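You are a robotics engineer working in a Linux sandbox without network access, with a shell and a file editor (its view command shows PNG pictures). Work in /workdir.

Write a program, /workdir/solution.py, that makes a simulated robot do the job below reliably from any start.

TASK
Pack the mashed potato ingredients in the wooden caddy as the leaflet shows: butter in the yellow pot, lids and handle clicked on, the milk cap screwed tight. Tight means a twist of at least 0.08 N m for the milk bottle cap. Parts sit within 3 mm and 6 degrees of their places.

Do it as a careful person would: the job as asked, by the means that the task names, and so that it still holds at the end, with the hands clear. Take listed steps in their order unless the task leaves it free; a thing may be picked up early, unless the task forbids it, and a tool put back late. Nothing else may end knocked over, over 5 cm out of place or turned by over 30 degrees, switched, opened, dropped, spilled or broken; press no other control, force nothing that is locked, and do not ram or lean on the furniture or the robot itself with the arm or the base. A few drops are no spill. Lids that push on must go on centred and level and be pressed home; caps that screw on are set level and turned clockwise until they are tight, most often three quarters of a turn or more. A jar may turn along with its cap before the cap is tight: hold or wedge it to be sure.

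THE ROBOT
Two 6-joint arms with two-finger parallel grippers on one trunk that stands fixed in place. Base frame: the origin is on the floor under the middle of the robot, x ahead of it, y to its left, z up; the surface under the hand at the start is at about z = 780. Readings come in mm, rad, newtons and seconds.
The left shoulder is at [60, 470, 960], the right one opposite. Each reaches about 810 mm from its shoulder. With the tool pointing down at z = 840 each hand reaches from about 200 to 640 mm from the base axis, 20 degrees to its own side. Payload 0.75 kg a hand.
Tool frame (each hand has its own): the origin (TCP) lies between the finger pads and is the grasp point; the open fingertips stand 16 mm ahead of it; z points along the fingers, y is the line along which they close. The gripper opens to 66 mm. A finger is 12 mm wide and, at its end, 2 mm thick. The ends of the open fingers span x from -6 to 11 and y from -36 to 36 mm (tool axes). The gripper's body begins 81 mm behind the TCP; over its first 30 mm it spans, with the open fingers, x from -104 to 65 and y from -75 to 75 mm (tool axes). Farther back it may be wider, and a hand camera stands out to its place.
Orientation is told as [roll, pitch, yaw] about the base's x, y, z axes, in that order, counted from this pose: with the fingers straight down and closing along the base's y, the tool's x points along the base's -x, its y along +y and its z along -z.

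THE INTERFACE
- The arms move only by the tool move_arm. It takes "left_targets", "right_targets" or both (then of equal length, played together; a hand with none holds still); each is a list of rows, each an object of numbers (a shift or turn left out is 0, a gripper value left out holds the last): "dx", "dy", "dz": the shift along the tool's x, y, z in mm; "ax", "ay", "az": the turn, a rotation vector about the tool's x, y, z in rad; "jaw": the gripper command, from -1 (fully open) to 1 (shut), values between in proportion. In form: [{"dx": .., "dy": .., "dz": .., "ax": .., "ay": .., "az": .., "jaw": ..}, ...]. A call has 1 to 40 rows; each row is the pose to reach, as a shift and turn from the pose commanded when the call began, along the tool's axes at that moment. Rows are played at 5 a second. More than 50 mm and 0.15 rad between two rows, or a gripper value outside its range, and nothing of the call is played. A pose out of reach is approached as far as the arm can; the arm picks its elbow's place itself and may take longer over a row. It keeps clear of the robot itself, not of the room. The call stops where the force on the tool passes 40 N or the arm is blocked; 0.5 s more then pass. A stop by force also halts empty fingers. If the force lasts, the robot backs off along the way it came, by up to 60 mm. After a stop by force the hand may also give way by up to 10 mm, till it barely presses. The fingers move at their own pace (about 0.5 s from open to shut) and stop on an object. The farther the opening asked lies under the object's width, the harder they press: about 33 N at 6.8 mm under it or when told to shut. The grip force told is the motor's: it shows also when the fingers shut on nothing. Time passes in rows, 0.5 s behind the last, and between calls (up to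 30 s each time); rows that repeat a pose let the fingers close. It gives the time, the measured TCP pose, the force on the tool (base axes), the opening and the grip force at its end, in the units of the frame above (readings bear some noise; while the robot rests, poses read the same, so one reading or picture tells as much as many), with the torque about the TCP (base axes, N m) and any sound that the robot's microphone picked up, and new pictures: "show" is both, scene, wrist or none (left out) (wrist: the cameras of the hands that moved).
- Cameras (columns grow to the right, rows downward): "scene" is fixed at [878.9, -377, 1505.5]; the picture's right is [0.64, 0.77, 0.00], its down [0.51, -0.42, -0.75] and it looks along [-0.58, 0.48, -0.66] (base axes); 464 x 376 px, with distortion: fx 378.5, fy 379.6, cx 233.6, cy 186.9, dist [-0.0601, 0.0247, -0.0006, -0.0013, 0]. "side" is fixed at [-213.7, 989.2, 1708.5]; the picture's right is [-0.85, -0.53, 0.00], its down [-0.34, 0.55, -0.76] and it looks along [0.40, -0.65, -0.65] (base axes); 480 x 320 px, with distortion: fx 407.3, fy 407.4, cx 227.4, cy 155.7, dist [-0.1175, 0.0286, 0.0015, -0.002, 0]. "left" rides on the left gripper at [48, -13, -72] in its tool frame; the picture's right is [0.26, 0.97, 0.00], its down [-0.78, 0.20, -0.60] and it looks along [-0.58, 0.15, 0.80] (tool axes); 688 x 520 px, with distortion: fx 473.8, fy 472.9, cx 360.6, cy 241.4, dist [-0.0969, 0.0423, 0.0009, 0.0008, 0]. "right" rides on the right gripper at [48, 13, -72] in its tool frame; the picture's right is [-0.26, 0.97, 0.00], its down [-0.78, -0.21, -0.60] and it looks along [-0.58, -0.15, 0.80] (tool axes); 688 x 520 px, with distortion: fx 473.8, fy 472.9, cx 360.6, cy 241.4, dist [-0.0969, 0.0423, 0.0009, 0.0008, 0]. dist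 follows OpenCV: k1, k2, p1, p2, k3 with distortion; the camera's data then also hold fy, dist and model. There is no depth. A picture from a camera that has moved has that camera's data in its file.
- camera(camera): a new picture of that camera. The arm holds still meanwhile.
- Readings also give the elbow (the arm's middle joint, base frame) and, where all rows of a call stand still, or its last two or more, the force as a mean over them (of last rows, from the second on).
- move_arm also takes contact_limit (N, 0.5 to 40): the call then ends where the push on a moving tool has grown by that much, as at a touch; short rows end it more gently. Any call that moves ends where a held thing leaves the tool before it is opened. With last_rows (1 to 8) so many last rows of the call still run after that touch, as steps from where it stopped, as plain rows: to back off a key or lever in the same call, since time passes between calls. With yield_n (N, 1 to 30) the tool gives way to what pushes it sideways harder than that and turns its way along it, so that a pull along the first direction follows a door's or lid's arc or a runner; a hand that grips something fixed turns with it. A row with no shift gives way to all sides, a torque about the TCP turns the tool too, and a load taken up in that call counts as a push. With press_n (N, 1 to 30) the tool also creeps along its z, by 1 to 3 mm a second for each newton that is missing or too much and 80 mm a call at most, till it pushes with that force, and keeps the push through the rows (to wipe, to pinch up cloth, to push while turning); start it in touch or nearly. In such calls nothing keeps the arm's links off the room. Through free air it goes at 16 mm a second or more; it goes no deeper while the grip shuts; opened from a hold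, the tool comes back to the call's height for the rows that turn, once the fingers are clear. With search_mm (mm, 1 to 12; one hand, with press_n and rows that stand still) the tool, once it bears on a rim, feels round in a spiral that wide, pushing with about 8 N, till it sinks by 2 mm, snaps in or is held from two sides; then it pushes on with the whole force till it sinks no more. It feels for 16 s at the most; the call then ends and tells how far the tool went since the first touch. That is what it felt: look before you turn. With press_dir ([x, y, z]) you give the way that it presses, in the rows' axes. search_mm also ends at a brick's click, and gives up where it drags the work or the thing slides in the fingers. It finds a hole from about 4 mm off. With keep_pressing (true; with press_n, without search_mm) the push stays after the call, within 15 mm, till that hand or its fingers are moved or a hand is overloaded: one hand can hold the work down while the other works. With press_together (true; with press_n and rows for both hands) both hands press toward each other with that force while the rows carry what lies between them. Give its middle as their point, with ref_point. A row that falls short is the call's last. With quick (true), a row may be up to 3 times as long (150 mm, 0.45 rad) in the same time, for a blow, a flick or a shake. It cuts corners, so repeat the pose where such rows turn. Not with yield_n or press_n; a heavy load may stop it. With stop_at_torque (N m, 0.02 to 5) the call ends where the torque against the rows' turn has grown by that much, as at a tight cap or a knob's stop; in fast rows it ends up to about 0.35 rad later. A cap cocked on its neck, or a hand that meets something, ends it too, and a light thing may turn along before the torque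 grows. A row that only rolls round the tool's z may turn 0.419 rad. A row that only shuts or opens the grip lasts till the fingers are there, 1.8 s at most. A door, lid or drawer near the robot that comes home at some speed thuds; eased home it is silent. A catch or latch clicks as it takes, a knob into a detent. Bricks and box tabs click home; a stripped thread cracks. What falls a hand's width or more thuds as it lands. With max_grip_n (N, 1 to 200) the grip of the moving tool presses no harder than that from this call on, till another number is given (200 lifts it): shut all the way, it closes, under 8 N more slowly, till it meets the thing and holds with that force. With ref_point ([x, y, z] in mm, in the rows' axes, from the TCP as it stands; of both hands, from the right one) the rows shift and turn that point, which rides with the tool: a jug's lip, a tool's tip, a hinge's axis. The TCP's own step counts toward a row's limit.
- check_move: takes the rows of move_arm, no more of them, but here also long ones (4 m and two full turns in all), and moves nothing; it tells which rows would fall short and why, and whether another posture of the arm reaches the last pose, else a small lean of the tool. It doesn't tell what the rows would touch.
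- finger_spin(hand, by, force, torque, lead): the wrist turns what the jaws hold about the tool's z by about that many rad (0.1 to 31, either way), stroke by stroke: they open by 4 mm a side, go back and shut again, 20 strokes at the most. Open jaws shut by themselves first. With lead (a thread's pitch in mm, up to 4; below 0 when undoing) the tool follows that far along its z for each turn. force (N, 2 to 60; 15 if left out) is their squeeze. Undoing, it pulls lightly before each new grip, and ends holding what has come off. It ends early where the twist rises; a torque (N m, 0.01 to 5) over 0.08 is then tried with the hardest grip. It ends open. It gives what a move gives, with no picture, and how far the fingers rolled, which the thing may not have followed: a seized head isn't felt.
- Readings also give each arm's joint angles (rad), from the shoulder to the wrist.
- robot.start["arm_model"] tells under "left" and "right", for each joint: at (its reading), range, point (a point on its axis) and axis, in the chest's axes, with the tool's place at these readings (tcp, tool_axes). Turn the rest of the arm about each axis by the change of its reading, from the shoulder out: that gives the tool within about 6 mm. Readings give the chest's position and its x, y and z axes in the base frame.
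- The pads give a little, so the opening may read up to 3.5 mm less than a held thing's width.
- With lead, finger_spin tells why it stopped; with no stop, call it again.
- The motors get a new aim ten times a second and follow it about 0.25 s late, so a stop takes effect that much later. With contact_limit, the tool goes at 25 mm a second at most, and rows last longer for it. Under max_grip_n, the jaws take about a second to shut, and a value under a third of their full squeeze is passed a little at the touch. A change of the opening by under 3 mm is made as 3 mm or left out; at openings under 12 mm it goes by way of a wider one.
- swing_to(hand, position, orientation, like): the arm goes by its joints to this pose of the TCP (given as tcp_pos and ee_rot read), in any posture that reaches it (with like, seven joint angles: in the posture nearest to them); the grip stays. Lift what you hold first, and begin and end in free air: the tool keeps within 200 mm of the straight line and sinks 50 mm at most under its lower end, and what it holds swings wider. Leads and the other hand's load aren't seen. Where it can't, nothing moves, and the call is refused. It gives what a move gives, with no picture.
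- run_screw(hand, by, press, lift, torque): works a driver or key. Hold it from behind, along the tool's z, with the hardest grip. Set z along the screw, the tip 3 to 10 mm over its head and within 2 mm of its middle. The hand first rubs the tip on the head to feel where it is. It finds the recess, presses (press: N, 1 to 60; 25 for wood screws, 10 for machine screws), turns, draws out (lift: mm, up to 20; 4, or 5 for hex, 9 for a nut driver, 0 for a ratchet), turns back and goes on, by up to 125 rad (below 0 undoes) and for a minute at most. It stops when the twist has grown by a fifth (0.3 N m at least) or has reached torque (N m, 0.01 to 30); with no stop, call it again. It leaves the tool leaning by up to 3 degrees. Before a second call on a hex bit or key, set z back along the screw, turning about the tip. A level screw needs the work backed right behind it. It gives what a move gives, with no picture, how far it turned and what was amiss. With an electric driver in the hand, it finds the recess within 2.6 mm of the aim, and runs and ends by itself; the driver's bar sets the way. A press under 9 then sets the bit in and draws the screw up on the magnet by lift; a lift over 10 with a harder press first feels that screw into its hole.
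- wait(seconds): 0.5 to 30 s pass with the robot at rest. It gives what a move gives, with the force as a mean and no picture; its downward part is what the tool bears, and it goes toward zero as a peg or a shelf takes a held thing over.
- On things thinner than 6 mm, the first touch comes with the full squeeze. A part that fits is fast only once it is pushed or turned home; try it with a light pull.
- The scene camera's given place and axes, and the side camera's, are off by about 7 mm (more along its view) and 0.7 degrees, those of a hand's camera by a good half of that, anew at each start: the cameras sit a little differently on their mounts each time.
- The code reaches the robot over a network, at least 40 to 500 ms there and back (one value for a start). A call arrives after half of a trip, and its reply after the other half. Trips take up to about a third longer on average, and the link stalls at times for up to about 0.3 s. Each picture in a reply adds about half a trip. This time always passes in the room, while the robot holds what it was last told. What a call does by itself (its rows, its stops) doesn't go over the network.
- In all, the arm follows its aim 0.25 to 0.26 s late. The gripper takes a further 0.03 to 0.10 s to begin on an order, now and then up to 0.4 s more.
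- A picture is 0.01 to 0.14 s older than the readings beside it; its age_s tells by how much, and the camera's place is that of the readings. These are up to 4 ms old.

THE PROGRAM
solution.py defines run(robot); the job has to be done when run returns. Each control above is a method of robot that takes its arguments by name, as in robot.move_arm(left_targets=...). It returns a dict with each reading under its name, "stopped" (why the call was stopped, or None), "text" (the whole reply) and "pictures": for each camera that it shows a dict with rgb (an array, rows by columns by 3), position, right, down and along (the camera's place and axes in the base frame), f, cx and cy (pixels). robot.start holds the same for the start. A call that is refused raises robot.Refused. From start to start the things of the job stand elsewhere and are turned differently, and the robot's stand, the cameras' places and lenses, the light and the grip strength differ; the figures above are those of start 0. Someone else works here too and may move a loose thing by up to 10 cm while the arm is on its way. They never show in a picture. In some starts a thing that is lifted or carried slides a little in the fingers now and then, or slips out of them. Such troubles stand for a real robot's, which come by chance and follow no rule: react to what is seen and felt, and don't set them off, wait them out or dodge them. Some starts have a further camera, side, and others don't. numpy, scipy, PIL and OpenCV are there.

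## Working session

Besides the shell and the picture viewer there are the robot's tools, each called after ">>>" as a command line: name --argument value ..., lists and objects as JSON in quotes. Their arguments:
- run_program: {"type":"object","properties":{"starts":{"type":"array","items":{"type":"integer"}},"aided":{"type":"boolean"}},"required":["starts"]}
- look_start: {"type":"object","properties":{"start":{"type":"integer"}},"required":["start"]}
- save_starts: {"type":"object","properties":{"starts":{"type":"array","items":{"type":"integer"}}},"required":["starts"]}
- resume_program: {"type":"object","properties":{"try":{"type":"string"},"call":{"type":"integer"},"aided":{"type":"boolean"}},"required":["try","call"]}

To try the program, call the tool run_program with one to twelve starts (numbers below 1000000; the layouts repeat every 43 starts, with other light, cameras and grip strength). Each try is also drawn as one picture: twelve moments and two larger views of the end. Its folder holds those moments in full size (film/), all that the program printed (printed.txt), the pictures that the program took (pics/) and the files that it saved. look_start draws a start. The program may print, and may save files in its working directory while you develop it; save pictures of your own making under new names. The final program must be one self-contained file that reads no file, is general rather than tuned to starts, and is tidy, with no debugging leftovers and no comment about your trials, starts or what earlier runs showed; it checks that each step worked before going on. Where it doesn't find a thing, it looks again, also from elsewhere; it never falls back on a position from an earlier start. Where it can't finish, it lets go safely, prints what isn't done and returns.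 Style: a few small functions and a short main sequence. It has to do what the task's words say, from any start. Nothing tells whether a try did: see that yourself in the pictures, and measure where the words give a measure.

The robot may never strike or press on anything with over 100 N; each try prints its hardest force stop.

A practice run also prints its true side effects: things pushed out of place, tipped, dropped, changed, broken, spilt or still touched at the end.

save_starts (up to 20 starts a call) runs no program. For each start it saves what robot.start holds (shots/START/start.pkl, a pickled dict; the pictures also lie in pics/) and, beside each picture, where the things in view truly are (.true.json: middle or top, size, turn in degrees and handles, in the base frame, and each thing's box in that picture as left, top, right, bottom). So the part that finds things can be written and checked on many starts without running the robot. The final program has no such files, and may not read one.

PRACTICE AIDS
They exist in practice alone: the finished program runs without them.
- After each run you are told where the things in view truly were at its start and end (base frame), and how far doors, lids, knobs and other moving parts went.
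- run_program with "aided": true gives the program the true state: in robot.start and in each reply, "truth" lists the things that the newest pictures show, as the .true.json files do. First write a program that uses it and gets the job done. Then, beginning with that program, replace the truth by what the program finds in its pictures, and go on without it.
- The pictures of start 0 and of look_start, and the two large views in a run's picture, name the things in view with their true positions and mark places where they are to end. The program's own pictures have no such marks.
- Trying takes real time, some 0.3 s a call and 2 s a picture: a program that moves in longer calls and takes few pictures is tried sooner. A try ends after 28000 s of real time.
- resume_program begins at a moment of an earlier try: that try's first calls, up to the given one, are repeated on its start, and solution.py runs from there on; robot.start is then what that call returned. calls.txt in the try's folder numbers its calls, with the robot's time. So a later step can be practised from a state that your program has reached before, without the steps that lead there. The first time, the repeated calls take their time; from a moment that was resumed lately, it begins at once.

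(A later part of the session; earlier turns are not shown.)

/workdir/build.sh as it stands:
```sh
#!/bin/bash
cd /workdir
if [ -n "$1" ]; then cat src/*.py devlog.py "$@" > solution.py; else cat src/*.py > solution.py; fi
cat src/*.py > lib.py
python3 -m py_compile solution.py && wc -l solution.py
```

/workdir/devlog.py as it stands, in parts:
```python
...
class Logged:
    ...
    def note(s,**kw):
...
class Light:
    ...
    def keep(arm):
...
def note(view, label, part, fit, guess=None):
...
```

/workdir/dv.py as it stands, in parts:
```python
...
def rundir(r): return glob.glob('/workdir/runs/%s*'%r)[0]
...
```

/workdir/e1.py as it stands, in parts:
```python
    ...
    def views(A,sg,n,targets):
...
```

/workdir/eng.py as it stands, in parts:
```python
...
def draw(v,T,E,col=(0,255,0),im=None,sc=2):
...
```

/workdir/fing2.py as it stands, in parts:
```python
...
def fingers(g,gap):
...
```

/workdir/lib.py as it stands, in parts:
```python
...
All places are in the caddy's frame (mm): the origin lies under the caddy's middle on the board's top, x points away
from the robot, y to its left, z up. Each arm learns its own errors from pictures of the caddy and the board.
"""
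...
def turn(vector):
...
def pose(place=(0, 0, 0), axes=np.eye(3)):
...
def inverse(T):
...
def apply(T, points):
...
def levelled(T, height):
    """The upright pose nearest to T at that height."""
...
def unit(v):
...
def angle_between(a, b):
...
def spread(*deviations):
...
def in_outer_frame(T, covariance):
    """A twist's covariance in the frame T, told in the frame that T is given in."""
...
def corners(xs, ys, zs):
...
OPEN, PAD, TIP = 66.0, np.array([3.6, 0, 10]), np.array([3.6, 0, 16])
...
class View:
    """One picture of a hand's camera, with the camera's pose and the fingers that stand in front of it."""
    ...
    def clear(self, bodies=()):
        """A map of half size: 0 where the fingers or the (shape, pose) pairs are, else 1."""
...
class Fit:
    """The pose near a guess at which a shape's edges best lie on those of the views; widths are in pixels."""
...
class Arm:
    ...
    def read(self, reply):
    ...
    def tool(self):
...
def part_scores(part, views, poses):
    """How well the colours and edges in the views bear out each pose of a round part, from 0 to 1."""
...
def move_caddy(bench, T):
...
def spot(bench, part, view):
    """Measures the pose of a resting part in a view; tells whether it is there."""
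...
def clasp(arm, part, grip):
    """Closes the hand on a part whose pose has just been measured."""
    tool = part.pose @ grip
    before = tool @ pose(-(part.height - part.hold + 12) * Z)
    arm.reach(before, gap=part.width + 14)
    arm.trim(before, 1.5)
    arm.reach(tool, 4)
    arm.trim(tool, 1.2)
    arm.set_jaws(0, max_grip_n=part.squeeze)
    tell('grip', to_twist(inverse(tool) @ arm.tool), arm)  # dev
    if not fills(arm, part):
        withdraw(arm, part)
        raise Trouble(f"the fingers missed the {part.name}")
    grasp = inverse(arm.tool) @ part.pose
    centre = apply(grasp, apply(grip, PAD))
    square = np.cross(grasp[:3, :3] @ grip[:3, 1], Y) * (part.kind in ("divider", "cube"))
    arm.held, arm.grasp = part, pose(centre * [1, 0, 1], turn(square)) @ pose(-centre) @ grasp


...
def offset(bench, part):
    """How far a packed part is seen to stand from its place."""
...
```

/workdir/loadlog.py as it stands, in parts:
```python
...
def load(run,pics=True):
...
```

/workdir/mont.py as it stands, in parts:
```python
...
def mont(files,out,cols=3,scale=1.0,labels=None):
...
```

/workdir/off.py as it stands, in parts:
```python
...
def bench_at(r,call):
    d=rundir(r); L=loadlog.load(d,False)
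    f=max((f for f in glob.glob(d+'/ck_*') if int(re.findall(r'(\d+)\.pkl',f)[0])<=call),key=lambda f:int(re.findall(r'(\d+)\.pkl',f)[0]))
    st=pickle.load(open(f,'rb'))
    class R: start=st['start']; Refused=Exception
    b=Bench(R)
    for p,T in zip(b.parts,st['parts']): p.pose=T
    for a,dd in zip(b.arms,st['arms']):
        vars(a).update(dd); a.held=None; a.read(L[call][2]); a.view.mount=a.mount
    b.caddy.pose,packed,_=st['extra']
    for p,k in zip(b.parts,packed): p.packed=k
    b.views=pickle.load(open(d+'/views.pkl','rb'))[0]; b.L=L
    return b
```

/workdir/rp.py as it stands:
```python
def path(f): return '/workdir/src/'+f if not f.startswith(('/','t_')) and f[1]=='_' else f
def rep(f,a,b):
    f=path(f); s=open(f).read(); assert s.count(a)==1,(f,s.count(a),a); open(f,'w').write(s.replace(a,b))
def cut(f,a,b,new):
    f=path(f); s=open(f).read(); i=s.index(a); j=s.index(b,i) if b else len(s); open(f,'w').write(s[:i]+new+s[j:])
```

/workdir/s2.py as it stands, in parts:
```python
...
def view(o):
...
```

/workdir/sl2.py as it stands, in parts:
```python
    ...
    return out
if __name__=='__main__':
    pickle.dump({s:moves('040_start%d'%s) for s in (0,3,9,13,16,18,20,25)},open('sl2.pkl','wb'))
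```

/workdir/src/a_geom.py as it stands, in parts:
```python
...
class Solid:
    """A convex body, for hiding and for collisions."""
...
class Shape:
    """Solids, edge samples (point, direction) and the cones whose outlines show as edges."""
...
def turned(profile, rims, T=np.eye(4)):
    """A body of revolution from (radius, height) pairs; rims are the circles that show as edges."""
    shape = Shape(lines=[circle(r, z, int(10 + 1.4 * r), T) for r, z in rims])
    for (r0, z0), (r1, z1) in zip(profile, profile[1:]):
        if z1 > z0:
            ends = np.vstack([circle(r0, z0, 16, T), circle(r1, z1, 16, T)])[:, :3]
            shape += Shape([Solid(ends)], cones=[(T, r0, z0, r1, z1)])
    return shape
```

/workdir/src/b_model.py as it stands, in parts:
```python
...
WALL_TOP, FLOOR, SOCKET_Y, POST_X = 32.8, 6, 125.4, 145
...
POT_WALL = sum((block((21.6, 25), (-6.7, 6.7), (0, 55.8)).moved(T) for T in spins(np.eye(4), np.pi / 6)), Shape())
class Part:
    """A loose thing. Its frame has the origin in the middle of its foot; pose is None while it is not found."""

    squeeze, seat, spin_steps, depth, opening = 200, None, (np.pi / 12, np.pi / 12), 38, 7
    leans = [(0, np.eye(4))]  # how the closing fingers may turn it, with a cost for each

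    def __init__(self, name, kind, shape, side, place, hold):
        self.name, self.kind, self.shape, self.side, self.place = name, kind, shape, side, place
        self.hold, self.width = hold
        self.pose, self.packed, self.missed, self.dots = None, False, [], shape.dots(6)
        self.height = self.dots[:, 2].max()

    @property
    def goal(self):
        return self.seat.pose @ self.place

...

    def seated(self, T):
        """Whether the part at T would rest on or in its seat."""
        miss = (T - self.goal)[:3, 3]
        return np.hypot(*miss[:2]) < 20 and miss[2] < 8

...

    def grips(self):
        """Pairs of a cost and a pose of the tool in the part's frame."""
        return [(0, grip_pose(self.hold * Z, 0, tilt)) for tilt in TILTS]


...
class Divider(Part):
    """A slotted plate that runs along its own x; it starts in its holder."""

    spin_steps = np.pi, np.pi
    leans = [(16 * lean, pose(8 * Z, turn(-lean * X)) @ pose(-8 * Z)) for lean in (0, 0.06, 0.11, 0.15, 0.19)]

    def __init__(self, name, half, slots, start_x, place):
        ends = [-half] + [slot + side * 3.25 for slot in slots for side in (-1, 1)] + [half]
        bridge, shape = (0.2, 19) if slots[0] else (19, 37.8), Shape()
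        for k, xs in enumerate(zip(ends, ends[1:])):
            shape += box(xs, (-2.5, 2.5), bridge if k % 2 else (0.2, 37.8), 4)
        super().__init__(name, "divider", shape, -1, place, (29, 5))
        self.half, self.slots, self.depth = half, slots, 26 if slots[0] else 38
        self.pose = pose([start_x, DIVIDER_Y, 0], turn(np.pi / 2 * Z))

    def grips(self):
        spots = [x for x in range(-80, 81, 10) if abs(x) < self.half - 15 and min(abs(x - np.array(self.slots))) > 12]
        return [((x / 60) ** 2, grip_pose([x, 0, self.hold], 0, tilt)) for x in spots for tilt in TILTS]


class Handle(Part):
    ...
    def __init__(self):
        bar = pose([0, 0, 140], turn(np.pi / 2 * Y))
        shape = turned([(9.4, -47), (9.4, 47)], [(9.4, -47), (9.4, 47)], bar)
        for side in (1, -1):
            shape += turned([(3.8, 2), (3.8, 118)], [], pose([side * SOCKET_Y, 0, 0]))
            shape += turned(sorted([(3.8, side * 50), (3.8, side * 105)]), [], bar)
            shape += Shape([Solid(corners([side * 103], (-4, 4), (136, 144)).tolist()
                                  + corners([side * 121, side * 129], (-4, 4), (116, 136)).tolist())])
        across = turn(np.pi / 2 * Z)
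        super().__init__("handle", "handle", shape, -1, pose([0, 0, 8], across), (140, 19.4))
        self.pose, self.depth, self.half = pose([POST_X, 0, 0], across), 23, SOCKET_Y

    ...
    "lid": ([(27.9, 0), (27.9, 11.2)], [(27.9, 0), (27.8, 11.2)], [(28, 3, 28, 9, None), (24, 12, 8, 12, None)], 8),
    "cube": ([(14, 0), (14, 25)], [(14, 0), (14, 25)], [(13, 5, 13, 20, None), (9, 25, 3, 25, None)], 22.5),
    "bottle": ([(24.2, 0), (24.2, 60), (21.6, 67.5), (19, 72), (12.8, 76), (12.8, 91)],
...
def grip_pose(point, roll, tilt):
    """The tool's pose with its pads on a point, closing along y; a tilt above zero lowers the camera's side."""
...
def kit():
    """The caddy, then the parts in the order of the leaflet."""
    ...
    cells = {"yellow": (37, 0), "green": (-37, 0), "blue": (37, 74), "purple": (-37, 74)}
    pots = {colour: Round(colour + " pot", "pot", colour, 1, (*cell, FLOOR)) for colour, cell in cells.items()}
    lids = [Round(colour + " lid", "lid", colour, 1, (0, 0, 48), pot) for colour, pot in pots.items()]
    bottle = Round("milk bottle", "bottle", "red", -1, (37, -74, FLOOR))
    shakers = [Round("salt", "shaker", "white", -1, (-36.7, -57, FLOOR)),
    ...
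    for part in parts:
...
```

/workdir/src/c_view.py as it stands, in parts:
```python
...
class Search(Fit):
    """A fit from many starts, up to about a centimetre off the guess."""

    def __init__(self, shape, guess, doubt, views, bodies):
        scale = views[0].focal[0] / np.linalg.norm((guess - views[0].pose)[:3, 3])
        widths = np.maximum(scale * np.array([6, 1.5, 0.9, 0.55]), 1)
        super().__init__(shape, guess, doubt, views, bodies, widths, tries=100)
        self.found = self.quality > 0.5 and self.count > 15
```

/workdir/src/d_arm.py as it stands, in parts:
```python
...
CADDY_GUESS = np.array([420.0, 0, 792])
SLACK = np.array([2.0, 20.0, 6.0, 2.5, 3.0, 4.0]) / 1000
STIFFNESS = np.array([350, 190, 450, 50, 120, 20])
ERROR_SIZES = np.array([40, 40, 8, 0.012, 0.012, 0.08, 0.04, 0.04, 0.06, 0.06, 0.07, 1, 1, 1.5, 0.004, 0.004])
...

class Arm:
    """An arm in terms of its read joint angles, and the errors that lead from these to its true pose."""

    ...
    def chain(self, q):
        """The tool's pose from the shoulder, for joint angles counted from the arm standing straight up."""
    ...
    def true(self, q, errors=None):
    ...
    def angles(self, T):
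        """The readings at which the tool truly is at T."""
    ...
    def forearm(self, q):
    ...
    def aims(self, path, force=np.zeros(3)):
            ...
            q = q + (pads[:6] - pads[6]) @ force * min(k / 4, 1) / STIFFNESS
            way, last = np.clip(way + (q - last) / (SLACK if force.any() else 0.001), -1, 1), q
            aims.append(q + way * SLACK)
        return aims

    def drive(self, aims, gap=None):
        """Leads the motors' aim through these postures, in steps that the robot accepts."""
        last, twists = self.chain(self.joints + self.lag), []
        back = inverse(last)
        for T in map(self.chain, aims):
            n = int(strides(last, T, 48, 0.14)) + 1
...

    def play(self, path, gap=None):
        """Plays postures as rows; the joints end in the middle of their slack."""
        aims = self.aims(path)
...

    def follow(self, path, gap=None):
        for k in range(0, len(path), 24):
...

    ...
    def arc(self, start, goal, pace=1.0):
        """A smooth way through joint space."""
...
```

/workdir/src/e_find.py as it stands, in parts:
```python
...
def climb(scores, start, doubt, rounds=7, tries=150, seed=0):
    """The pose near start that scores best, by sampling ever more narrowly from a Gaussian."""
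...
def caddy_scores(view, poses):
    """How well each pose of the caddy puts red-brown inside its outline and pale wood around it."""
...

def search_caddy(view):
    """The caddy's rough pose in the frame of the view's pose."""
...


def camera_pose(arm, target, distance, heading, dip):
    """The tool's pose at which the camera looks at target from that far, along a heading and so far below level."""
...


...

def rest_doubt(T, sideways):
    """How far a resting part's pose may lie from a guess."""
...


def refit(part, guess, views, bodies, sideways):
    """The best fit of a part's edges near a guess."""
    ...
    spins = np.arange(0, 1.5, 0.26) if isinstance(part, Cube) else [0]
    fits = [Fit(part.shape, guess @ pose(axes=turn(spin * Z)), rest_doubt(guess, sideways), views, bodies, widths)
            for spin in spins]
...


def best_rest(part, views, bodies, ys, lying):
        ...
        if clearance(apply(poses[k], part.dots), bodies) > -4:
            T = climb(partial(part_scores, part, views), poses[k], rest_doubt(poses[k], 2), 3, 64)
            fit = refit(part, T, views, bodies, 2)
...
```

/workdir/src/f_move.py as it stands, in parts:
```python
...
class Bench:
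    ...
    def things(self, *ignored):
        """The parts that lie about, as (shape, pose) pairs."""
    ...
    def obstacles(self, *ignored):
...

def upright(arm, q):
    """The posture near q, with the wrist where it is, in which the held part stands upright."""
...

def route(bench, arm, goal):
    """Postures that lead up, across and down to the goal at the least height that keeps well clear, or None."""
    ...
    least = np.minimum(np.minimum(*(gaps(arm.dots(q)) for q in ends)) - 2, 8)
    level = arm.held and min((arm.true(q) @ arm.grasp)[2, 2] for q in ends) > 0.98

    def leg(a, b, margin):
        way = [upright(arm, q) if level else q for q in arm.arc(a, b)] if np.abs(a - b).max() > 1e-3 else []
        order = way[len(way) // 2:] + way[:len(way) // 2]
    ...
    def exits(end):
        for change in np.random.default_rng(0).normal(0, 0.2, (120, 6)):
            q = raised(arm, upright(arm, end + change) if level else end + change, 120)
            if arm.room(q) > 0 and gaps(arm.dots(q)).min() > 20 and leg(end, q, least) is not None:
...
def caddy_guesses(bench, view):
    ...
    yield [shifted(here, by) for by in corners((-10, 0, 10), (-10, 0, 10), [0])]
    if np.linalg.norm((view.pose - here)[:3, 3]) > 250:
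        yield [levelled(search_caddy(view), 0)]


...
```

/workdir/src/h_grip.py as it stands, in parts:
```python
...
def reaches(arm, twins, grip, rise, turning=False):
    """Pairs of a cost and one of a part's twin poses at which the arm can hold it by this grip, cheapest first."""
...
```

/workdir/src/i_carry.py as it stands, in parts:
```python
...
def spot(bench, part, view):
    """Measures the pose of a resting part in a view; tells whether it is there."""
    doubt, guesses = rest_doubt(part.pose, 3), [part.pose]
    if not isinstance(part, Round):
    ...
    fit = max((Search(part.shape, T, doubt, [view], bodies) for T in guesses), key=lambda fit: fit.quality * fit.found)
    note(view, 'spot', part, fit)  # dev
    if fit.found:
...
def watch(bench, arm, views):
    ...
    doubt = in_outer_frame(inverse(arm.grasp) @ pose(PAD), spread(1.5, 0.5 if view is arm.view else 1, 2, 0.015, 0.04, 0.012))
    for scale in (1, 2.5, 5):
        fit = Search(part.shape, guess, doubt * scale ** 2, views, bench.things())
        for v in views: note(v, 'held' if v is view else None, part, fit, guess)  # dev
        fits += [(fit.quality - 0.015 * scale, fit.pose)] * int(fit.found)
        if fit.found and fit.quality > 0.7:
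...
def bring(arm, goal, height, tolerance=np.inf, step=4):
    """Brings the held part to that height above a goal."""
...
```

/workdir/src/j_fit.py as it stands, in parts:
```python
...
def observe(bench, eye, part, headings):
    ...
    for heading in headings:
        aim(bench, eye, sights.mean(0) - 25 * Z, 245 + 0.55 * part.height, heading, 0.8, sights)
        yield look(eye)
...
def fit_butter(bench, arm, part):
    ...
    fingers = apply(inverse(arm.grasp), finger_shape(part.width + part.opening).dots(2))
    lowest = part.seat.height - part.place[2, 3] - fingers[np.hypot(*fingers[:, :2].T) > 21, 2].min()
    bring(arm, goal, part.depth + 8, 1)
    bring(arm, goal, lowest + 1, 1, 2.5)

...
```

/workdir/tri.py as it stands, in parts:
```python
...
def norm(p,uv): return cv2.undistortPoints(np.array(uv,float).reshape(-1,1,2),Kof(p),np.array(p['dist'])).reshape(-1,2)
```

```bash
cd /workdir; cat > e.py <<'E'
from rp import *
# arm
rep('d_arm.py','SLACK = np.array([2.0, 20.0, 6.0, 2.5, 3.0, 4.0]) / 1000\n','')
rep('d_arm.py','''class Arm:
''','''def slack(q):
    """How far (rad) each motor's aim has to lead before friction lets its joint follow."""
    return np.array([2, 14 + 9 * np.sin(q[1]), 6, 2.5, 3, 4]) / 1000


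class Arm:
''')
rep('d_arm.py','''(SLACK if force.any() else 0.001), -1, 1), q
            aims.append(q + way * SLACK)
        return aims
''','''(slack(q) if force.any() else 0.001), -1, 1), q
            aims.append(q + way * slack(q))
        return aims

    def command(self, q):
        """The pose to ask for, given that the shoulder sags the more the farther the arm reaches."""
        return self.chain(q - np.eye(6)[1] * SAG * np.hypot(*self.chain(q)[:2, 3]))
''')
rep('d_arm.py','STIFFNESS = np.array([350, 190, 450, 50, 120, 20])','STIFFNESS, SAG = np.array([350, 190, 450, 50, 120, 20]), 5.5e-5')
rep('d_arm.py','last, twists = self.chain(self.joints + self.lag), []','last, twists = self.command(self.joints + self.lag), []')
rep('d_arm.py','for T in map(self.chain, aims):','for T in map(self.command, aims):')
cut('d_arm.py','        """Plays postures as rows','    def follow','''        """Plays postures as rows; the joints end in the middle of their slack, and a small miss is learnt as an offset."""
        aims, play, small = self.aims(path), slack(path[-1]), 0.002 + 0.04 * np.abs(path[-1] - self.joints).max()
        self.drive(aims + [aims[-1], aims[-1], path[-1]], gap)
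        led = np.abs(aims[-1] - path[-1]) > 0.9 * play
        self.lag = np.clip(self.lag - led * np.clip(self.lag, -small, small), -play, play)

''')
# route
cut('f_move.py','def upright','def route','''def lean(arm, q):
    """How far (rad) the held part is from upright in that posture."""
    return angle_between((arm.true(q) @ arm.grasp)[:3, 2], Z) if arm.held else 0


def upright(arm, q, most):
    """The posture near q, with the wrist where it is, in which the held part leans by no more than that."""
    if lean(arm, q) <= most:
        return q
    wrist, axis = arm.forearm(q)[:3, 3], unit(np.cross((arm.true(q) @ arm.grasp)[:3, 2], Z))
    return arm.angles(pose(wrist, turn(axis * (lean(arm, q) - most))) @ pose(-wrist) @ arm.true(q))


''')
rep('f_move.py','''    level = arm.held and min((arm.true(q) @ arm.grasp)[2, 2] for q in ends) > 0.98
''','''    level = partial(upright, arm, most=max(lean(arm, q) for q in ends) + 0.04)
''')
rep('f_move.py','[upright(arm, q) if level else q for q in arm.arc(a, b)]','list(map(level, arm.arc(a, b)))')
rep('f_move.py','upright(arm, end + change) if level else end + change','level(end + change)')
rep('f_move.py','''    if np.linalg.norm((view.pose - here)[:3, 3]) > 250:
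        yield [levelled(search_caddy(view), 0)]
''','''    if np.linalg.norm((view.pose - here)[:3, 3]) > 250:
        yield [levelled(search_caddy(view, reach), 0) for reach in (0.15, 0.3, 0.5)]
''')
cut('e_find.py','def search_caddy','def camera_pose','''def search_caddy(view, reach=1.0):
    """The caddy's rough pose in the frame of the view's pose; it is sought over that share of the table."""
    spots = product(np.arange(-208 * reach, 209 * reach, 16), np.arange(-256 * reach, 257 * reach, 16), (-0.2, 0, 0.2))
    poses = np.array([pose([x, y, 0], turn(yaw * Z)) for x, y, yaw in spots])
    best = poses[caddy_scores(view, poses).argmax()]
    return climb(partial(caddy_scores, view), best, spread(8, 8, 3, 1e-4, 1e-4, 0.1), 4, 80)


''')
# model
rep('b_model.py','''    leans = [(0, np.eye(4))]  # how the closing fingers may turn it, with a cost for each
''','''    leans = [(0, np.eye(4))]  # how the closing fingers may turn it, with a cost for each
    swing = np.zeros((6, 6))  # how it may turn in the fingers beyond what all parts do
    strays = [pose(by) for by in corners((-12, 0, 12), (-12, 0, 12), [0])]  # where to look if it is not quite in its place
''')
rep('b_model.py','''    def seated(self, T):''','''    def rest_doubt(self, T, sideways):
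        """How far the resting part's pose may lie from a guess."""
        if T[2, 2] > 0.995:
            return spread(sideways, sideways, 0.6, 0.006, 0.006, 0.3)
        return spread(sideways, sideways, sideways, 0.1, 0.1, 0.01)

    def seated(self, T):''')
rep('b_model.py','''for lean in (0, 0.06, 0.11, 0.15, 0.19)]
''','''for lean in (0, 0.06, 0.11, 0.15, 0.19)]
    strays = [pose([x, y, 0], turn(yaw * Z)) for x, y, yaw in corners((-7, 7), (-12, 0, 12), (-0.1, 0, 0.1))]
''')
rep('b_model.py','''    def grips(self):
        spots =''','''    def rest_doubt(self, T, sideways):
        return spread(sideways, sideways, 1, 0.01, 0.005, 0.02)

    def grips(self):
        spots =''')
rep('b_model.py','''    spin_steps = np.pi, np.pi

    def __init__(self):
''','''    spin_steps, swing = (np.pi, np.pi), in_outer_frame(pose(140 * Z), spread(0, 0, 0, 0.03, 0, 0))
    strays = [pose(axes=turn(lean * X)) for lean in (-0.06, 0.06)]

    def __init__(self):
''')
rep('b_model.py','''    def grips(self):
        return [(0, grip_pose(self.hold * Z, roll''','''    def rest_doubt(self, T, sideways):
        return spread(sideways, sideways / 2, 1, 0.03, 0.01, 0.01)

    def grips(self):
        return [(0, grip_pose(self.hold * Z, roll''')
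rep('b_model.py','''(9, 25, 3, 25, None)], 22.5)''','''(9, 25, 3, 25, None)], 25)''')
rep('b_model.py','''colour, 1, (*cell, FLOOR)) for''','''colour, 1, (*cell, FLOOR), squeeze=13) for''')
rep('b_model.py','''(37, -74, FLOOR))''','''(37, -74, FLOOR), squeeze=13)''')
cut('e_find.py','def rest_doubt','def refit','')
rep('e_find.py','rest_doubt(guess, sideways), views','part.rest_doubt(guess, sideways), views')
rep('e_find.py','rest_doubt(poses[k], 2)','part.rest_doubt(poses[k], 2)')
cut('i_carry.py','    doubt, guesses = rest_doubt','    note(view, \'spot\'','''    inside = part.kind == "cube" and part.seated(part.pose)
    bodies = bench.obstacles(part, part.seat) + [(POT_WALL, part.seat.pose)] if inside else bench.obstacles(part)
    doubt = part.rest_doubt(part.pose, 3) + spread(0, 0, 0.5 if part.packed else 1.5, 0, 0, 0)
    fit = Search(part.shape, part.pose, doubt, [view], bodies)
    for stray in part.strays if fit.merit < 0.65 else ():
        other = Search(part.shape, part.pose @ stray, doubt, [view], bodies)
        fit = other if other.merit > max(fit.merit + 0.03, 0.57) else fit
''')
rep('c_view.py','''        self.found = self.quality > 0.5 and self.count > 15
''','''        self.found = self.quality > 0.5 and self.count > 15
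        self.merit = self.quality * self.found
''')
rep('i_carry.py','''        fit = Search(part.shape, guess, doubt * scale ** 2, views, bench.things())''','''        fit = Search(part.shape, guess, doubt * scale ** 2 + part.swing, views, bench.things())''')
rep('j_fit.py','np.hypot(*fingers[:, :2].T) > 21, 2]','np.hypot(*fingers[:, :2].T) > 22, 2]')
rep('j_fit.py','bring(arm, goal, lowest + 1, 1, 2.5)','bring(arm, goal, lowest, 1, 2.5)')
E
python3 e.py; ./build.sh; grep -n 'lean' src/h_grip.py src/i_carry.py src/e_find.py src/d_arm.py | head
```

```text
1851 solution.py
src/h_grip.py:38:    starts = [(strain, spins(start @ lean, part.spin_steps[0])) for strain, lean in part.leans]
src/i_carry.py:56:    arm, lean = carry.arm, inverse(part.pose) @ carry.start
src/i_carry.py:60:        hover(bench, arm, part, lean @ carry.grip)
src/i_carry.py:63:            part.pose, arm.heard = part.pose @ lean, ""
src/d_arm.py:74:        lean = np.arctan2(np.hypot(*wrist[:2]), wrist[2]) - np.arctan2(b * np.sin(elbow), a + b * np.cos(elbow))
src/d_arm.py:75:        R = (turn(swivel * Z) @ turn((lean + elbow) * Y)).T @ T[:3, :3]
src/d_arm.py:76:        return np.array([swivel, lean, elbow, np.arctan2(R[1, 2], R[0, 2]), np.arccos(np.clip(R[2, 2], -1, 1)),
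```

```bash
cd /workdir; sed -i 's/def lean(arm, q)/def tilt_of(arm, q)/; s/lean(arm, q)/tilt_of(arm, q)/g' src/f_move.py; ./build.sh
cat > hw.py <<'E'
"""replay of the handle's watch: hw.py RUN..."""
from off import *
import lib,sys,time
def pic(L,o):
    p=L[o['call']][2]['pictures'][o['hand']]; p['rgb']=loadlog.rgb(p); v=View(p,o['mount'],o['gap']); v.pose=o['pose']; return v
def cases(r,name='handle'):
    b=bench_at(r,len(loadlog.load(rundir(r),False))-1); L=loadlog.load(rundir(r)); part=[p for p in b.parts if p.name==name][0]
    V=[o for o in b.views if any(n==name for n,T in o['items'])]; arm=b.arms[V[0]['hand']=='right']
    f=[f for f in glob.glob(rundir(r)+'/ck_%s_*'%name.replace(' ','_'))][0]; b=bench_at(r,int(re.findall(r'(\d+)\.pkl',f)[0])); part=[p for p in b.parts if p.name==name][0]; arm=b.arms[V[0]['hand']=='right']
    k=[k for k in range(V[0]['call'],len(L)) if 'max_grip_n' in L[k][1]][0]; arm.read(L[k][2]); arm.grasp=inverse(arm.tool)@V[0]['items'][-1][1]; arm.held=part
    W=[o for o in V[1:] if o['hand']!=arm.hand]
    for o1,o2 in zip(W[::2],W[1::2]):
        arm.read(L[o2['call']][2]); move_caddy(b,[T for n,T in o2['items'] if n=='caddy'][-1]); vs=[pic(L,o1),pic(L,o2)]
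        for v in vs: v.covers=arm.bodies
        yield b,arm,part,vs,o2
def S(shape,guess,doubt,views,bodies,near,first=6,tries=100):
    d=np.linalg.norm((guess-views[0].pose)[:3,3]); scale=views[0].focal[0]/d
    w=np.maximum(scale*np.array([first,1.5,.9,.55]),1)
    return Fit(shape,guess,doubt,views,bodies,w,tries=tries)
if __name__=='__main__':
  for r in sys.argv[1:]:
    print(r); G={}
    for b,arm,part,vs,o in cases(r):
        txt='%d '%o['call']
        for key,(sw,sc,first,tries) in dict(A=(0,1,6,100),B=(.04,1,6,100),C=(.04,2,10,100),D=(.04,2,10,300)).items():
            g=G.get(key,arm.grasp); guess=arm.tool@g
            doubt=in_outer_frame(inverse(g)@pose(PAD),spread(1.5,1,2,.015,.04,.012))*sc**2+in_outer_frame(pose(140*Z),spread(0,0,0,sw,0,0))
            f=S(part.shape,guess,doubt,vs,b.things(),0,first,tries)
            if f.quality>.5: G[key]=inverse(arm.tool)@f.pose
            E=apply(inverse(b.caddy.pose)@f.pose,np.outer([125.4,-125.4],X)); E=E[np.argsort(E[:,1])]
            txt+='| %s %.2f (%.0f,%.0f,%.0f)(%.0f,%.0f) '%(key,f.quality,E[0,0],E[0,1]+125.4,E[0,2]-8,E[1,0],E[1,2]-8)
        print(txt,flush=True)
E
time python3 hw.py 040_start9 040_start3 040_start18 040_start16 2>&1 | tail -50
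```

```text
1851 solution.py
040_start9
843 | A 0.56 (1,-3,47)(9,40) | B 0.57 (1,-3,48)(10,40) | C 0.56 (9,-6,46)(10,42) | D 0.57 (1,-3,48)(10,40) 
849 | A 0.52 (7,4,25)(-0,21) | B 0.55 (9,7,24)(1,21) | C 0.59 (14,0,22)(-0,23) | D 0.55 (9,7,24)(1,21) 
855 | A 0.51 (8,4,29)(0,21) | B 0.54 (10,8,27)(1,22) | C 0.59 (15,0,26)(0,23) | D 0.54 (10,8,27)(1,22) 
861 | A 0.46 (1,-4,34)(-4,20) | B 0.52 (7,8,29)(-8,26) | C 0.58 (11,1,27)(-9,26) | D 0.57 (12,2,26)(-9,26) 
867 | A 0.40 (1,-0,34)(-2,20) | B 0.49 (5,6,28)(-9,26) | C 0.58 (10,1,26)(-10,26) | D 0.58 (9,-1,26)(-10,26) 
871 | A 0.46 (2,1,32)(1,21) | B 0.54 (6,7,28)(-7,27) | C 0.62 (9,-1,26)(-10,26) | D 0.61 (9,-1,26)(-10,26) 
876 | A 0.54 (-1,-2,30)(-3,21) | B 0.54 (3,4,29)(-9,24) | C 0.62 (11,1,26)(-10,25) | D 0.62 (11,1,26)(-10,25) 
883 | A 0.54 (6,4,34)(2,23) | B 0.54 (10,8,33)(4,23) | C 0.60 (15,2,31)(2,25) | D 0.60 (15,2,31)(2,25) 
891 | A 0.56 (3,6,35)(3,24) | B 0.54 (4,8,34)(5,23) | C 0.65 (11,4,32)(2,26) | D 0.65 (11,4,32)(2,26) 
899 | A 0.50 (-10,-1,41)(-2,20) | B 0.50 (-6,5,36)(1,22) | C 0.59 (3,2,33)(0,25) | D 0.59 (3,2,33)(0,25) 
903 | A 0.52 (-6,3,37)(1,23) | B 0.52 (-4,5,37)(2,24) | C 0.59 (4,3,34)(1,25) | D 0.59 (4,3,34)(1,25) 
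911 | A 0.48 (-10,2,30)(-1,5) | B 0.49 (-7,5,29)(2,5) | C 0.57 (-3,-2,25)(-2,5) | D 0.57 (-3,-2,25)(-2,5) 
917 | A 0.44 (-4,8,12)(4,11) | B 0.43 (-4,9,9)(4,12) | C 0.54 (-2,-0,8)(-1,5) | D 0.54 (-2,-0,8)(-1,5) 
923 | A 0.41 (-2,6,2)(3,4) | B 0.45 (-4,8,3)(3,3) | C 0.54 (-3,-1,3)(-1,2) | D 0.55 (-1,-0,1)(-1,1) 
040_start3
1146 | A 0.56 (6,3,41)(2,48) | B 0.56 (5,3,41)(2,48) | C 0.62 (6,8,43)(9,43) | D 0.63 (6,8,43)(8,44) 
1153 | A 0.58 (1,-6,20)(8,24) | B 0.58 (1,-6,20)(8,24) | C 0.65 (-1,1,21)(10,22) | D 0.67 (1,-0,22)(14,21) 
1161 | A 0.54 (0,-6,15)(7,26) | B 0.53 (1,-6,15)(7,26) | C 0.69 (1,-1,17)(14,24) | D 0.69 (1,-1,17)(14,24) 
1168 | A 0.53 (-1,-1,13)(9,7) | B 0.51 (0,-1,15)(10,10) | C 0.64 (-1,0,20)(18,3) | D 0.64 (-1,0,20)(18,3) 
1172 | A 0.58 (-2,-3,34)(9,29) | B 0.57 (-2,-3,34)(9,30) | C 0.70 (-12,10,36)(0,31) | D 0.70 (-12,10,36)(0,31) 
1180 | A 0.57 (2,-5,19)(6,25) | B 0.57 (2,-5,19)(6,25) | C 0.60 (-3,6,20)(-0,28) | D 0.60 (-2,6,20)(1,28) 
1188 | A 0.45 (-2,0,10)(-1,10) | B 0.45 (-2,0,10)(-1,10) | C 0.57 (-4,1,18)(10,3) | D 0.60 (-3,0,18)(12,2) 
040_start18
841 | A 0.58 (-3,-9,52)(1,43) | B 0.58 (-3,-9,52)(1,43) | C 0.71 (5,-11,51)(1,44) | D 0.72 (5,-11,51)(1,44) 
847 | A 0.73 (6,0,27)(-0,15) | B 0.74 (5,-0,27)(-1,15) | C 0.74 (4,-0,27)(-1,15) | D 0.73 (4,-0,27)(-1,15) 
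853 | A 0.76 (0,-1,14)(-0,12) | B 0.76 (0,-1,14)(-0,12) | C 0.76 (0,-1,14)(-0,12) | D 0.76 (0,-1,14)(-0,12) 
859 | A 0.73 (0,0,1)(1,2) | B 0.73 (0,-0,1)(1,2) | C 0.73 (0,0,1)(1,2) | D 0.73 (0,0,1)(1,2) 
040_start16
659 | A 0.63 (5,7,41)(7,43) | B 0.48 (-3,0,41)(-2,43) | C 0.66 (4,8,41)(6,44) | D 0.66 (4,8,41)(6,44) 
665 | A 0.66 (-0,1,12)(-4,27) | B 0.55 (0,-2,9)(-9,33) | C 0.67 (-1,1,12)(-4,27) | D 0.67 (-1,1,12)(-4,27) 
671 | A 0.67 (-1,1,12)(-0,15) | B 0.57 (-1,-1,8)(-9,18) | C 0.67 (-1,1,12)(-0,15) | D 0.67 (-1,1,12)(-0,15) 
677 | A 0.69 (-0,0,3)(-0,2) | B 0.58 (-0,-0,-3)(-9,9) | C 0.69 (-0,0,3)(-1,2) | D 0.69 (-0,0,3)(-1,2) 
real	0m25.977s
user	0m25.654s
sys	0m0.521s
```

```bash
cd /workdir; cat > e.py <<'E'
from rp import *
rep('c_view.py','''    """A fit from many starts, up to about a centimetre off the guess."""

    def __init__(self, shape, guess, doubt, views, bodies):
        scale = views[0].focal[0] / np.linalg.norm((guess - views[0].pose)[:3, 3])
        widths = np.maximum(scale * np.array([6, 1.5, 0.9, 0.55]), 1)
        super().__init__(shape, guess, doubt, views, bodies, widths, tries=100)
''','''    """A fit from many starts, up to nearly twice that many mm off the guess."""

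    def __init__(self, shape, guess, doubt, views, bodies, reach=6):
        scale = views[0].focal[0] / np.linalg.norm((guess - views[0].pose)[:3, 3])
        widths = np.maximum(scale * np.array([reach, 1.5, 0.9, 0.55]), 1)
        super().__init__(shape, guess, doubt, views, bodies, widths, tries=3 * reach ** 2)
''')
rep('i_carry.py','''    for scale in (1, 2.5, 5):
        fit = Search(part.shape, guess, doubt * scale ** 2 + part.swing, views, bench.things())''','''    for scale, reach in ((1, 6), (2, 10), (4, 14)):
        fit = Search(part.shape, guess, doubt * scale ** 2 + part.swing, views, bench.things(), reach)''')
rep('i_carry.py','fit.quality - 0.015 * scale','fit.quality - 0.01 * scale')
E
python3 e.py; ./build.sh
cat > hw2.py <<'E'
from hw import *
lib.note=lambda *a:None
name=sys.argv[1]; ims=[]
for r in sys.argv[2:]:
    print(r)
    for b,arm,part,vs,o in cases(r,name):
        t=time.time(); guess=arm.tool@arm.grasp; txt=''; fits=[]
        doubt=in_outer_frame(inverse(arm.grasp)@pose(PAD),spread(1.5,1,2,.015,.04,.012))
        for scale,reach in ((1,6),(2,10),(4,14)):
            f=Search(part.shape,guess,doubt*scale**2+part.swing,vs,b.things(),reach); fits.append((f.quality-.01*scale,f.pose))
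            E=apply(inverse(b.caddy.pose)@f.pose,np.outer([125.4,-125.4],X)); E=E[np.argsort(E[:,1])]
            txt+='| %.2f (%.0f,%.0f,%.0f)(%.0f,%.0f) '%(f.quality,E[0,0],E[0,1]+125.4,E[0,2]-8,E[1,0],E[1,2]-8)
        T=max(fits,key=first)[1]; arm.grasp=inverse(arm.tool)@T; print(o['call'],txt,'%.1fs'%(time.time()-t))
        if o['call'] in (843,883,1168): ims+=[draw(v,[(part.shape,T,(255,0,255))],1,r=8)[::-1,::-1].copy() for v in vs]
mont(ims,'v/a.png',2,1,list(range(len(ims))))
E
python3 hw2.py handle 040_start9 040_start3
```

```text
1851 solution.py
040_start9
843 | 0.57 (1,-3,48)(10,40) | 0.57 (1,-3,48)(10,40) | 0.59 (8,-6,43)(9,41)  1.0s
849 | 0.52 (7,4,25)(-0,21) | 0.55 (9,7,24)(1,21) | 0.54 (9,7,24)(1,20)  0.8s
855 | 0.54 (10,8,27)(1,22) | 0.53 (10,8,27)(1,22) | 0.59 (15,1,26)(0,23)  0.7s
861 | 0.58 (11,1,27)(-9,26) | 0.58 (11,1,27)(-9,26) | 0.58 (12,1,27)(-9,26)  0.9s
867 | 0.58 (10,1,26)(-10,26) | 0.58 (9,-1,27)(-10,27) | 0.58 (9,-1,26)(-10,26)  0.6s
871 | 0.62 (9,-1,26)(-11,26) | 0.62 (9,-1,26)(-10,26) | 0.61 (9,-1,26)(-10,26)  0.7s
876 | 0.62 (11,1,26)(-10,25) | 0.62 (11,1,26)(-10,25) | 0.62 (11,1,26)(-10,25)  0.6s
883 | 0.60 (15,2,31)(2,25) | 0.60 (15,2,31)(2,25) | 0.60 (15,2,31)(2,25)  1.3s
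891 | 0.65 (11,4,32)(2,26) | 0.65 (11,4,32)(2,26) | 0.65 (11,4,32)(2,26)  0.8s
899 | 0.58 (2,1,34)(0,24) | 0.59 (3,2,33)(0,25) | 0.59 (3,2,33)(0,25)  0.7s
903 | 0.59 (4,3,34)(1,25) | 0.59 (4,3,34)(1,25) | 0.58 (4,3,35)(2,26)  0.6s
911 | 0.57 (-3,-2,25)(-1,5) | 0.57 (-3,-2,25)(-2,5) | 0.57 (-3,-2,25)(-2,5)  0.7s
917 | 0.53 (-2,-0,8)(-1,5) | 0.54 (-2,-0,8)(-1,5) | 0.53 (-2,-0,8)(-1,5)  0.9s
923 | 0.55 (-1,-0,1)(-1,1) | 0.55 (-1,-0,1)(-1,2) | 0.55 (-1,-0,1)(-1,2)  1.1s
040_start3
1146 | 0.56 (5,3,41)(2,48) | 0.63 (6,8,44)(9,44) | 0.63 (5,8,43)(8,44)  1.3s
1153 | 0.67 (1,-0,22)(14,21) | 0.66 (1,-0,22)(14,21) | 0.66 (1,-0,22)(14,21)  0.7s
1161 | 0.69 (1,-1,17)(14,24) | 0.69 (1,-1,17)(14,24) | 0.69 (1,-1,17)(14,24)  0.8s
1168 | 0.64 (-1,0,20)(18,3) | 0.64 (-1,0,20)(18,3) | 0.64 (-1,0,20)(18,3)  0.7s
1172 | 0.69 (-10,7,37)(4,29) | 0.70 (-12,10,36)(0,31) | 0.71 (-12,10,36)(-1,32)  0.8s
1180 | 0.60 (-2,6,20)(0,28) | 0.60 (-2,6,20)(1,28) | 0.61 (-2,6,20)(1,28)  1.0s
1188 | 0.46 (-10,5,17)(4,4) | 0.60 (-3,0,18)(12,2) | 0.52 (-3,1,18)(7,3)  0.6s
```

View /workdir/v/a.png

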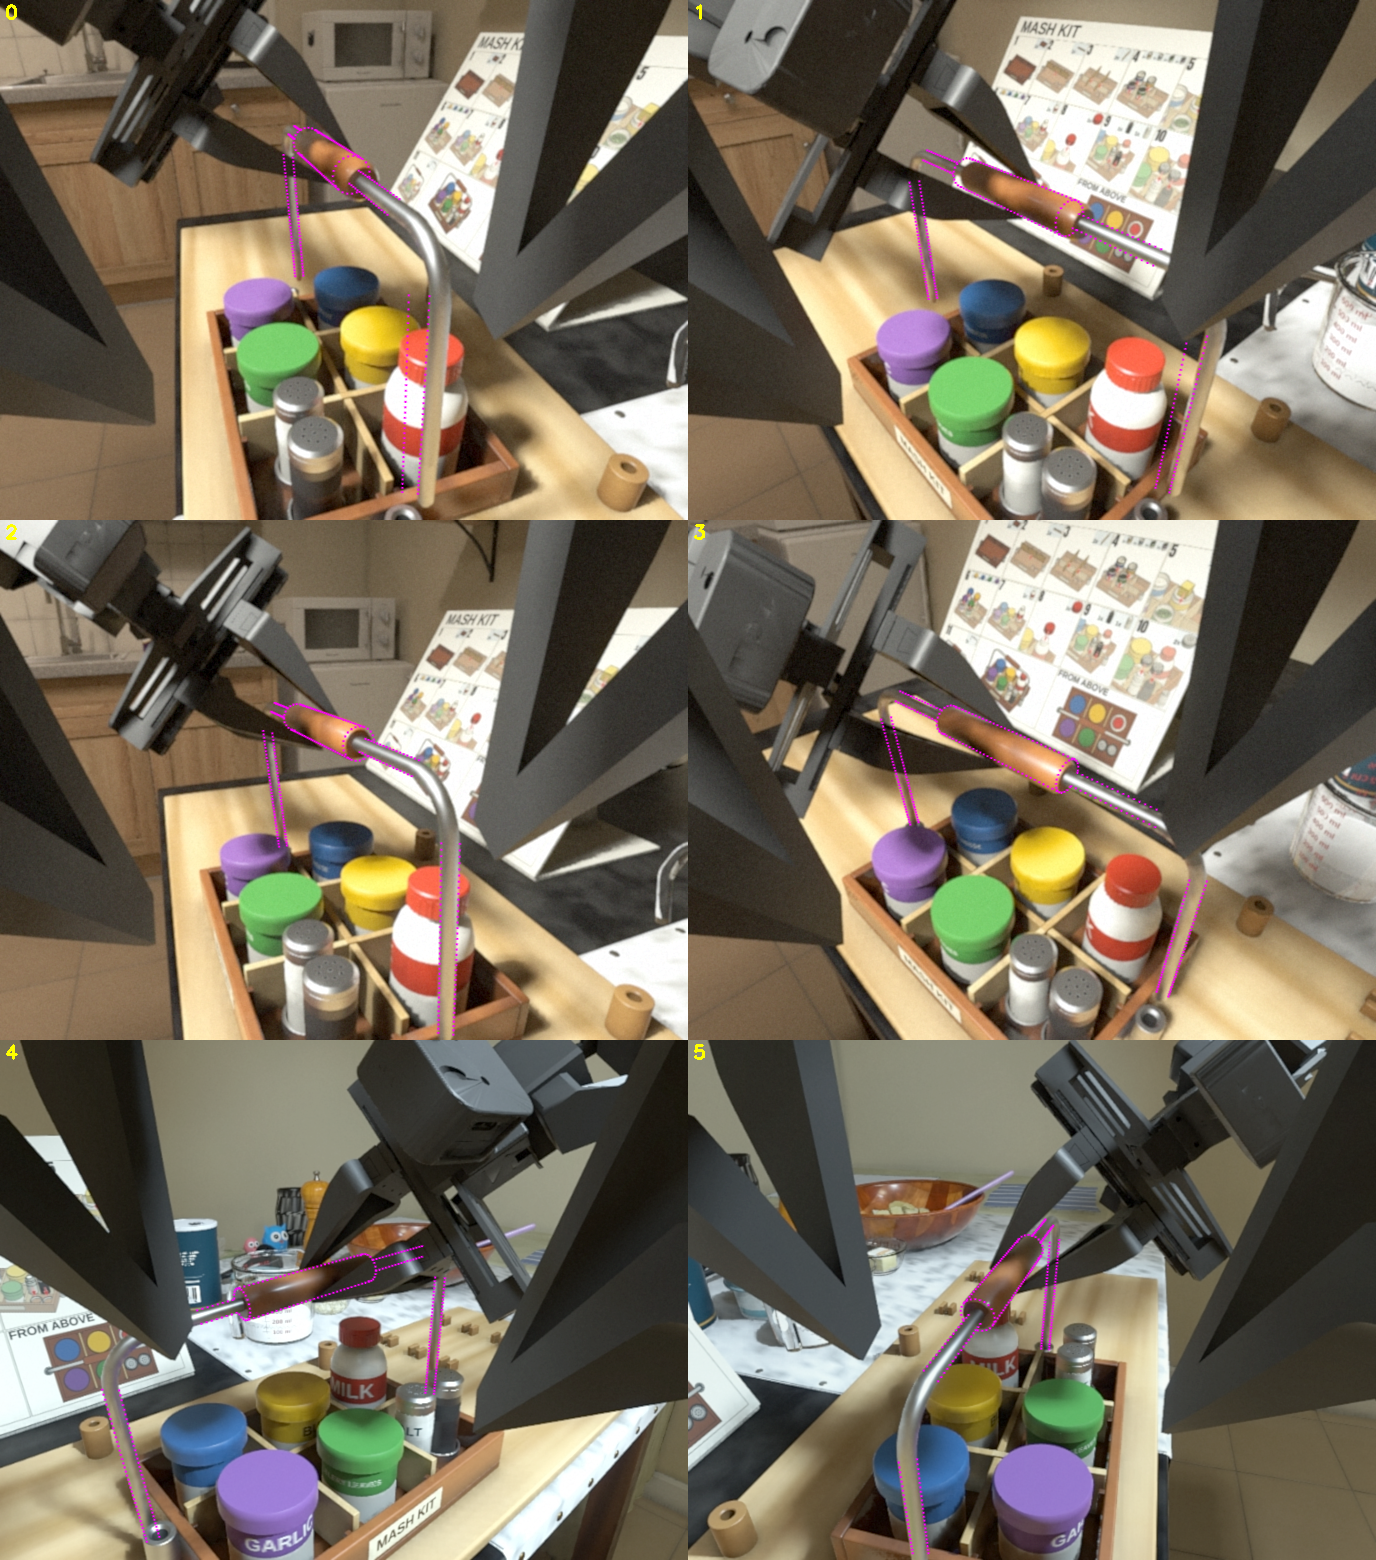

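```bash
cd /workdir; cat > e.py <<'E'
from rp import *
cut('b_model.py','''        bar = pose([0, 0, 140]''','''        across = turn''','''        bend = [(SOCKET_Y - 22 + 22 * np.cos(angle), 0, 118 + 22 * np.sin(angle)) for angle in np.linspace(0, np.pi / 2, 4)]
        bow = np.array([(SOCKET_Y, 0, 2), *bend, (50, 0, 140)])
        shape = rod((-47, 0, 140), (47, 0, 140), 9.4, True)
        for side, (a, b) in product((1, -1), zip(bow, bow[1:])):
            shape += rod(a * [side, 1, 1], b * [side, 1, 1], 3.8, False)
''')
rep('a_geom.py','''            shape += Shape([Solid(ends)], cones=[(T, r0, z0, r1, z1)])
    return shape
''','''            shape += Shape([Solid(ends)], cones=[(T, r0, z0, r1, z1)])
    return shape


def rod(a, b, radius, rimmed):
    """A cylinder between two points of the plane y = 0."""
    x, _, z = np.subtract(b, a)
    profile = [(radius, 0), (radius, np.hypot(x, z))]
    return turned(profile, profile * rimmed, pose(a, turn(np.arctan2(x, z) * Y)))
''')
rep('j_fit.py','245 + 0.55 * part.height','230 + part.height')
E
python3 e.py; ./build.sh; python3 hw2.py handle 040_start9 040_start18| head -30
cat > fp.py <<'E'
from hw import *
lib.note=lambda *a:None
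for r in sys.argv[1:]:
    L=loadlog.load(rundir(r)); V=pickle.load(open(rundir(r)+'/views.pkl','rb'))[0]; txt={}
    for o in V:
        names=[n for n,T in o['items']]
        if o['held'] or len(names)<2 or names[0]!='caddy' or 'divider' in names[-1] or names[-1] in('caddy','handle'): continue
        b=bench_at(r,o['call']); P={p.name:p for p in b.parts}; seen=P[names[-1]]; v=pic(L,o)
        move_caddy(b,[T for n,T in o['items'] if n=='caddy'][-1]); seen.pose=o['items'][-1][1]
        v.mask=v.clear()
        if seen.kind in('lid','cap','top','cube'):
            txt.setdefault('true '+seen.kind,[]).append('%.2f'%part_scores(seen,[v],seen.pose[None])[0])
        for p in b.parts:
            if p.seat is seen and not p.packed:
                p.pose=p.goal; keep=[]; lib.note=lambda v,l,p,f:keep.append(f); ok=spot(b,p,v)
                txt.setdefault('false '+p.kind,[]).append('%.2f/%.2f'%(keep[0].quality,part_scores(p,[v],keep[0].pose[None])[0])); p.pose=None
    print(r); [print('  ',k,*txt[k]) for k in sorted(txt)]
E
python3 fp.py 040_start9 040_start18 040_start0 040_start25
```

```text
1856 solution.py
040_start9
843 | 0.55 (1,-3,48)(10,40) | 0.59 (8,-6,43)(9,41) | 0.59 (8,-6,43)(9,41)  1.3s
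849 | 0.58 (14,0,22)(-0,22) | 0.58 (14,0,22)(-0,23) | 0.58 (14,0,22)(-0,23)  1.0s
855 | 0.58 (15,0,26)(0,23) | 0.58 (15,0,26)(0,23) | 0.58 (15,0,26)(0,23)  1.0s
861 | 0.56 (12,1,27)(-9,26) | 0.56 (12,1,27)(-9,26) | 0.57 (12,1,27)(-9,26)  0.9s
867 | 0.57 (10,1,26)(-10,26) | 0.57 (10,1,26)(-10,26) | 0.57 (10,1,26)(-10,26)  1.5s
871 | 0.59 (9,-1,26)(-11,26) | 0.59 (9,-1,26)(-10,26) | 0.58 (10,-0,27)(-9,28)  1.2s
876 | 0.60 (11,1,26)(-10,25) | 0.60 (11,1,26)(-10,25) | 0.60 (11,1,26)(-10,25)  1.4s
883 | 0.57 (15,2,31)(2,25) | 0.58 (15,2,31)(2,25) | 0.57 (15,2,31)(2,25)  1.1s
891 | 0.64 (11,4,32)(2,26) | 0.64 (11,4,32)(2,26) | 0.64 (11,4,32)(3,26)  0.9s
899 | 0.58 (2,1,34)(0,24) | 0.58 (2,1,34)(0,24) | 0.58 (2,2,34)(0,24)  0.9s
903 | 0.58 (4,3,35)(2,25) | 0.58 (4,3,35)(2,26) | 0.59 (4,3,35)(2,26)  1.1s
911 | 0.57 (-2,-1,26)(-1,7) | 0.57 (-3,-1,25)(-1,5) | 0.57 (-3,-2,25)(-1,5)  1.0s
917 | 0.55 (-1,-0,8)(-1,6) | 0.54 (-1,-0,8)(-1,6) | 0.55 (-1,-0,8)(-1,6)  0.9s
923 | 0.56 (-1,-0,2)(-0,2) | 0.55 (0,-0,2)(1,2) | 0.55 (-2,-0,2)(-1,2)  0.7s
040_start18
841 | 0.58 (-3,-9,52)(1,43) | 0.72 (5,-11,51)(1,44) | 0.71 (5,-11,51)(1,44)  0.9s
847 | 0.73 (5,-0,27)(-1,15) | 0.73 (4,-0,27)(-1,15) | 0.73 (4,-0,27)(-1,15)  1.2s
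853 | 0.77 (0,-1,14)(0,12) | 0.77 (0,-1,14)(0,12) | 0.77 (0,-1,14)(0,12)  1.0s
859 | 0.73 (0,0,1)(1,2) | 0.73 (0,0,1)(1,2) | 0.73 (0,0,1)(1,2)  1.0s
040_start9
   false cap 0.34/0.01
   false cube 0.63/0.04
   false lid 0.49/0.20 0.60/0.16 0.56/0.20 0.59/0.03
   false top 0.57/0.47 0.53/0.16
   true cap 0.58 0.59
   true cube 0.14
   true lid 0.38 0.50 0.44 0.52 0.51 0.56 0.39 0.51 0.52 0.59
   true top 0.35 0.30 0.63 0.64
040_start18
   false cap 0.30/0.01
   false cube 0.62/0.04
   false lid 0.56/0.20 0.58/0.17 0.60/0.02 0.66/0.15
   false top 0.56/0.48 0.45/0.29
   true cap 0.47 0.53 0.56
   true cube 0.12
   true lid 0.43 0.51 0.53 0.56 0.47 0.38 0.38 0.00 0.57 0.59 0.61 0.34 0.46 0.51 0.61
   true top 0.54 0.43 0.57 0.59 0.57 0.58
040_start0
   false cap 0.35/0.01
   false cube 0.23/0.01
   false lid 0.56/0.18 0.63/0.27 0.66/0.14 0.60/0.18
   false top 0.44/0.32 0.48/0.36
   true cap 0.58 0.59 0.57
   true cube 0.08
   true lid 0.52 0.57 0.53 0.56 0.47 0.53 0.61 0.60 0.51 0.59 0.59 0.59 0.50 0.57
   true top 0.62 0.61 0.69 0.65 0.66 0.66
040_start25
   false cap 0.24/0.01
   false cube 0.16/0.01
   false lid 0.46/0.16 0.59/0.22 0.63/0.01 0.67/0.11
   false top 0.47/0.50 0.46/0.30
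   true cap 0.52 0.59 0.57
   true cube 0.15
   true lid 0.52 0.55 0.52 0.57 0.51 0.60 0.56 0.61 0.43 0.49 0.59 0.57 0.45 0.42 0.22 0.50 0.54
   true top 0.48 0.65 0.68 0.65 0.67 0.66
```

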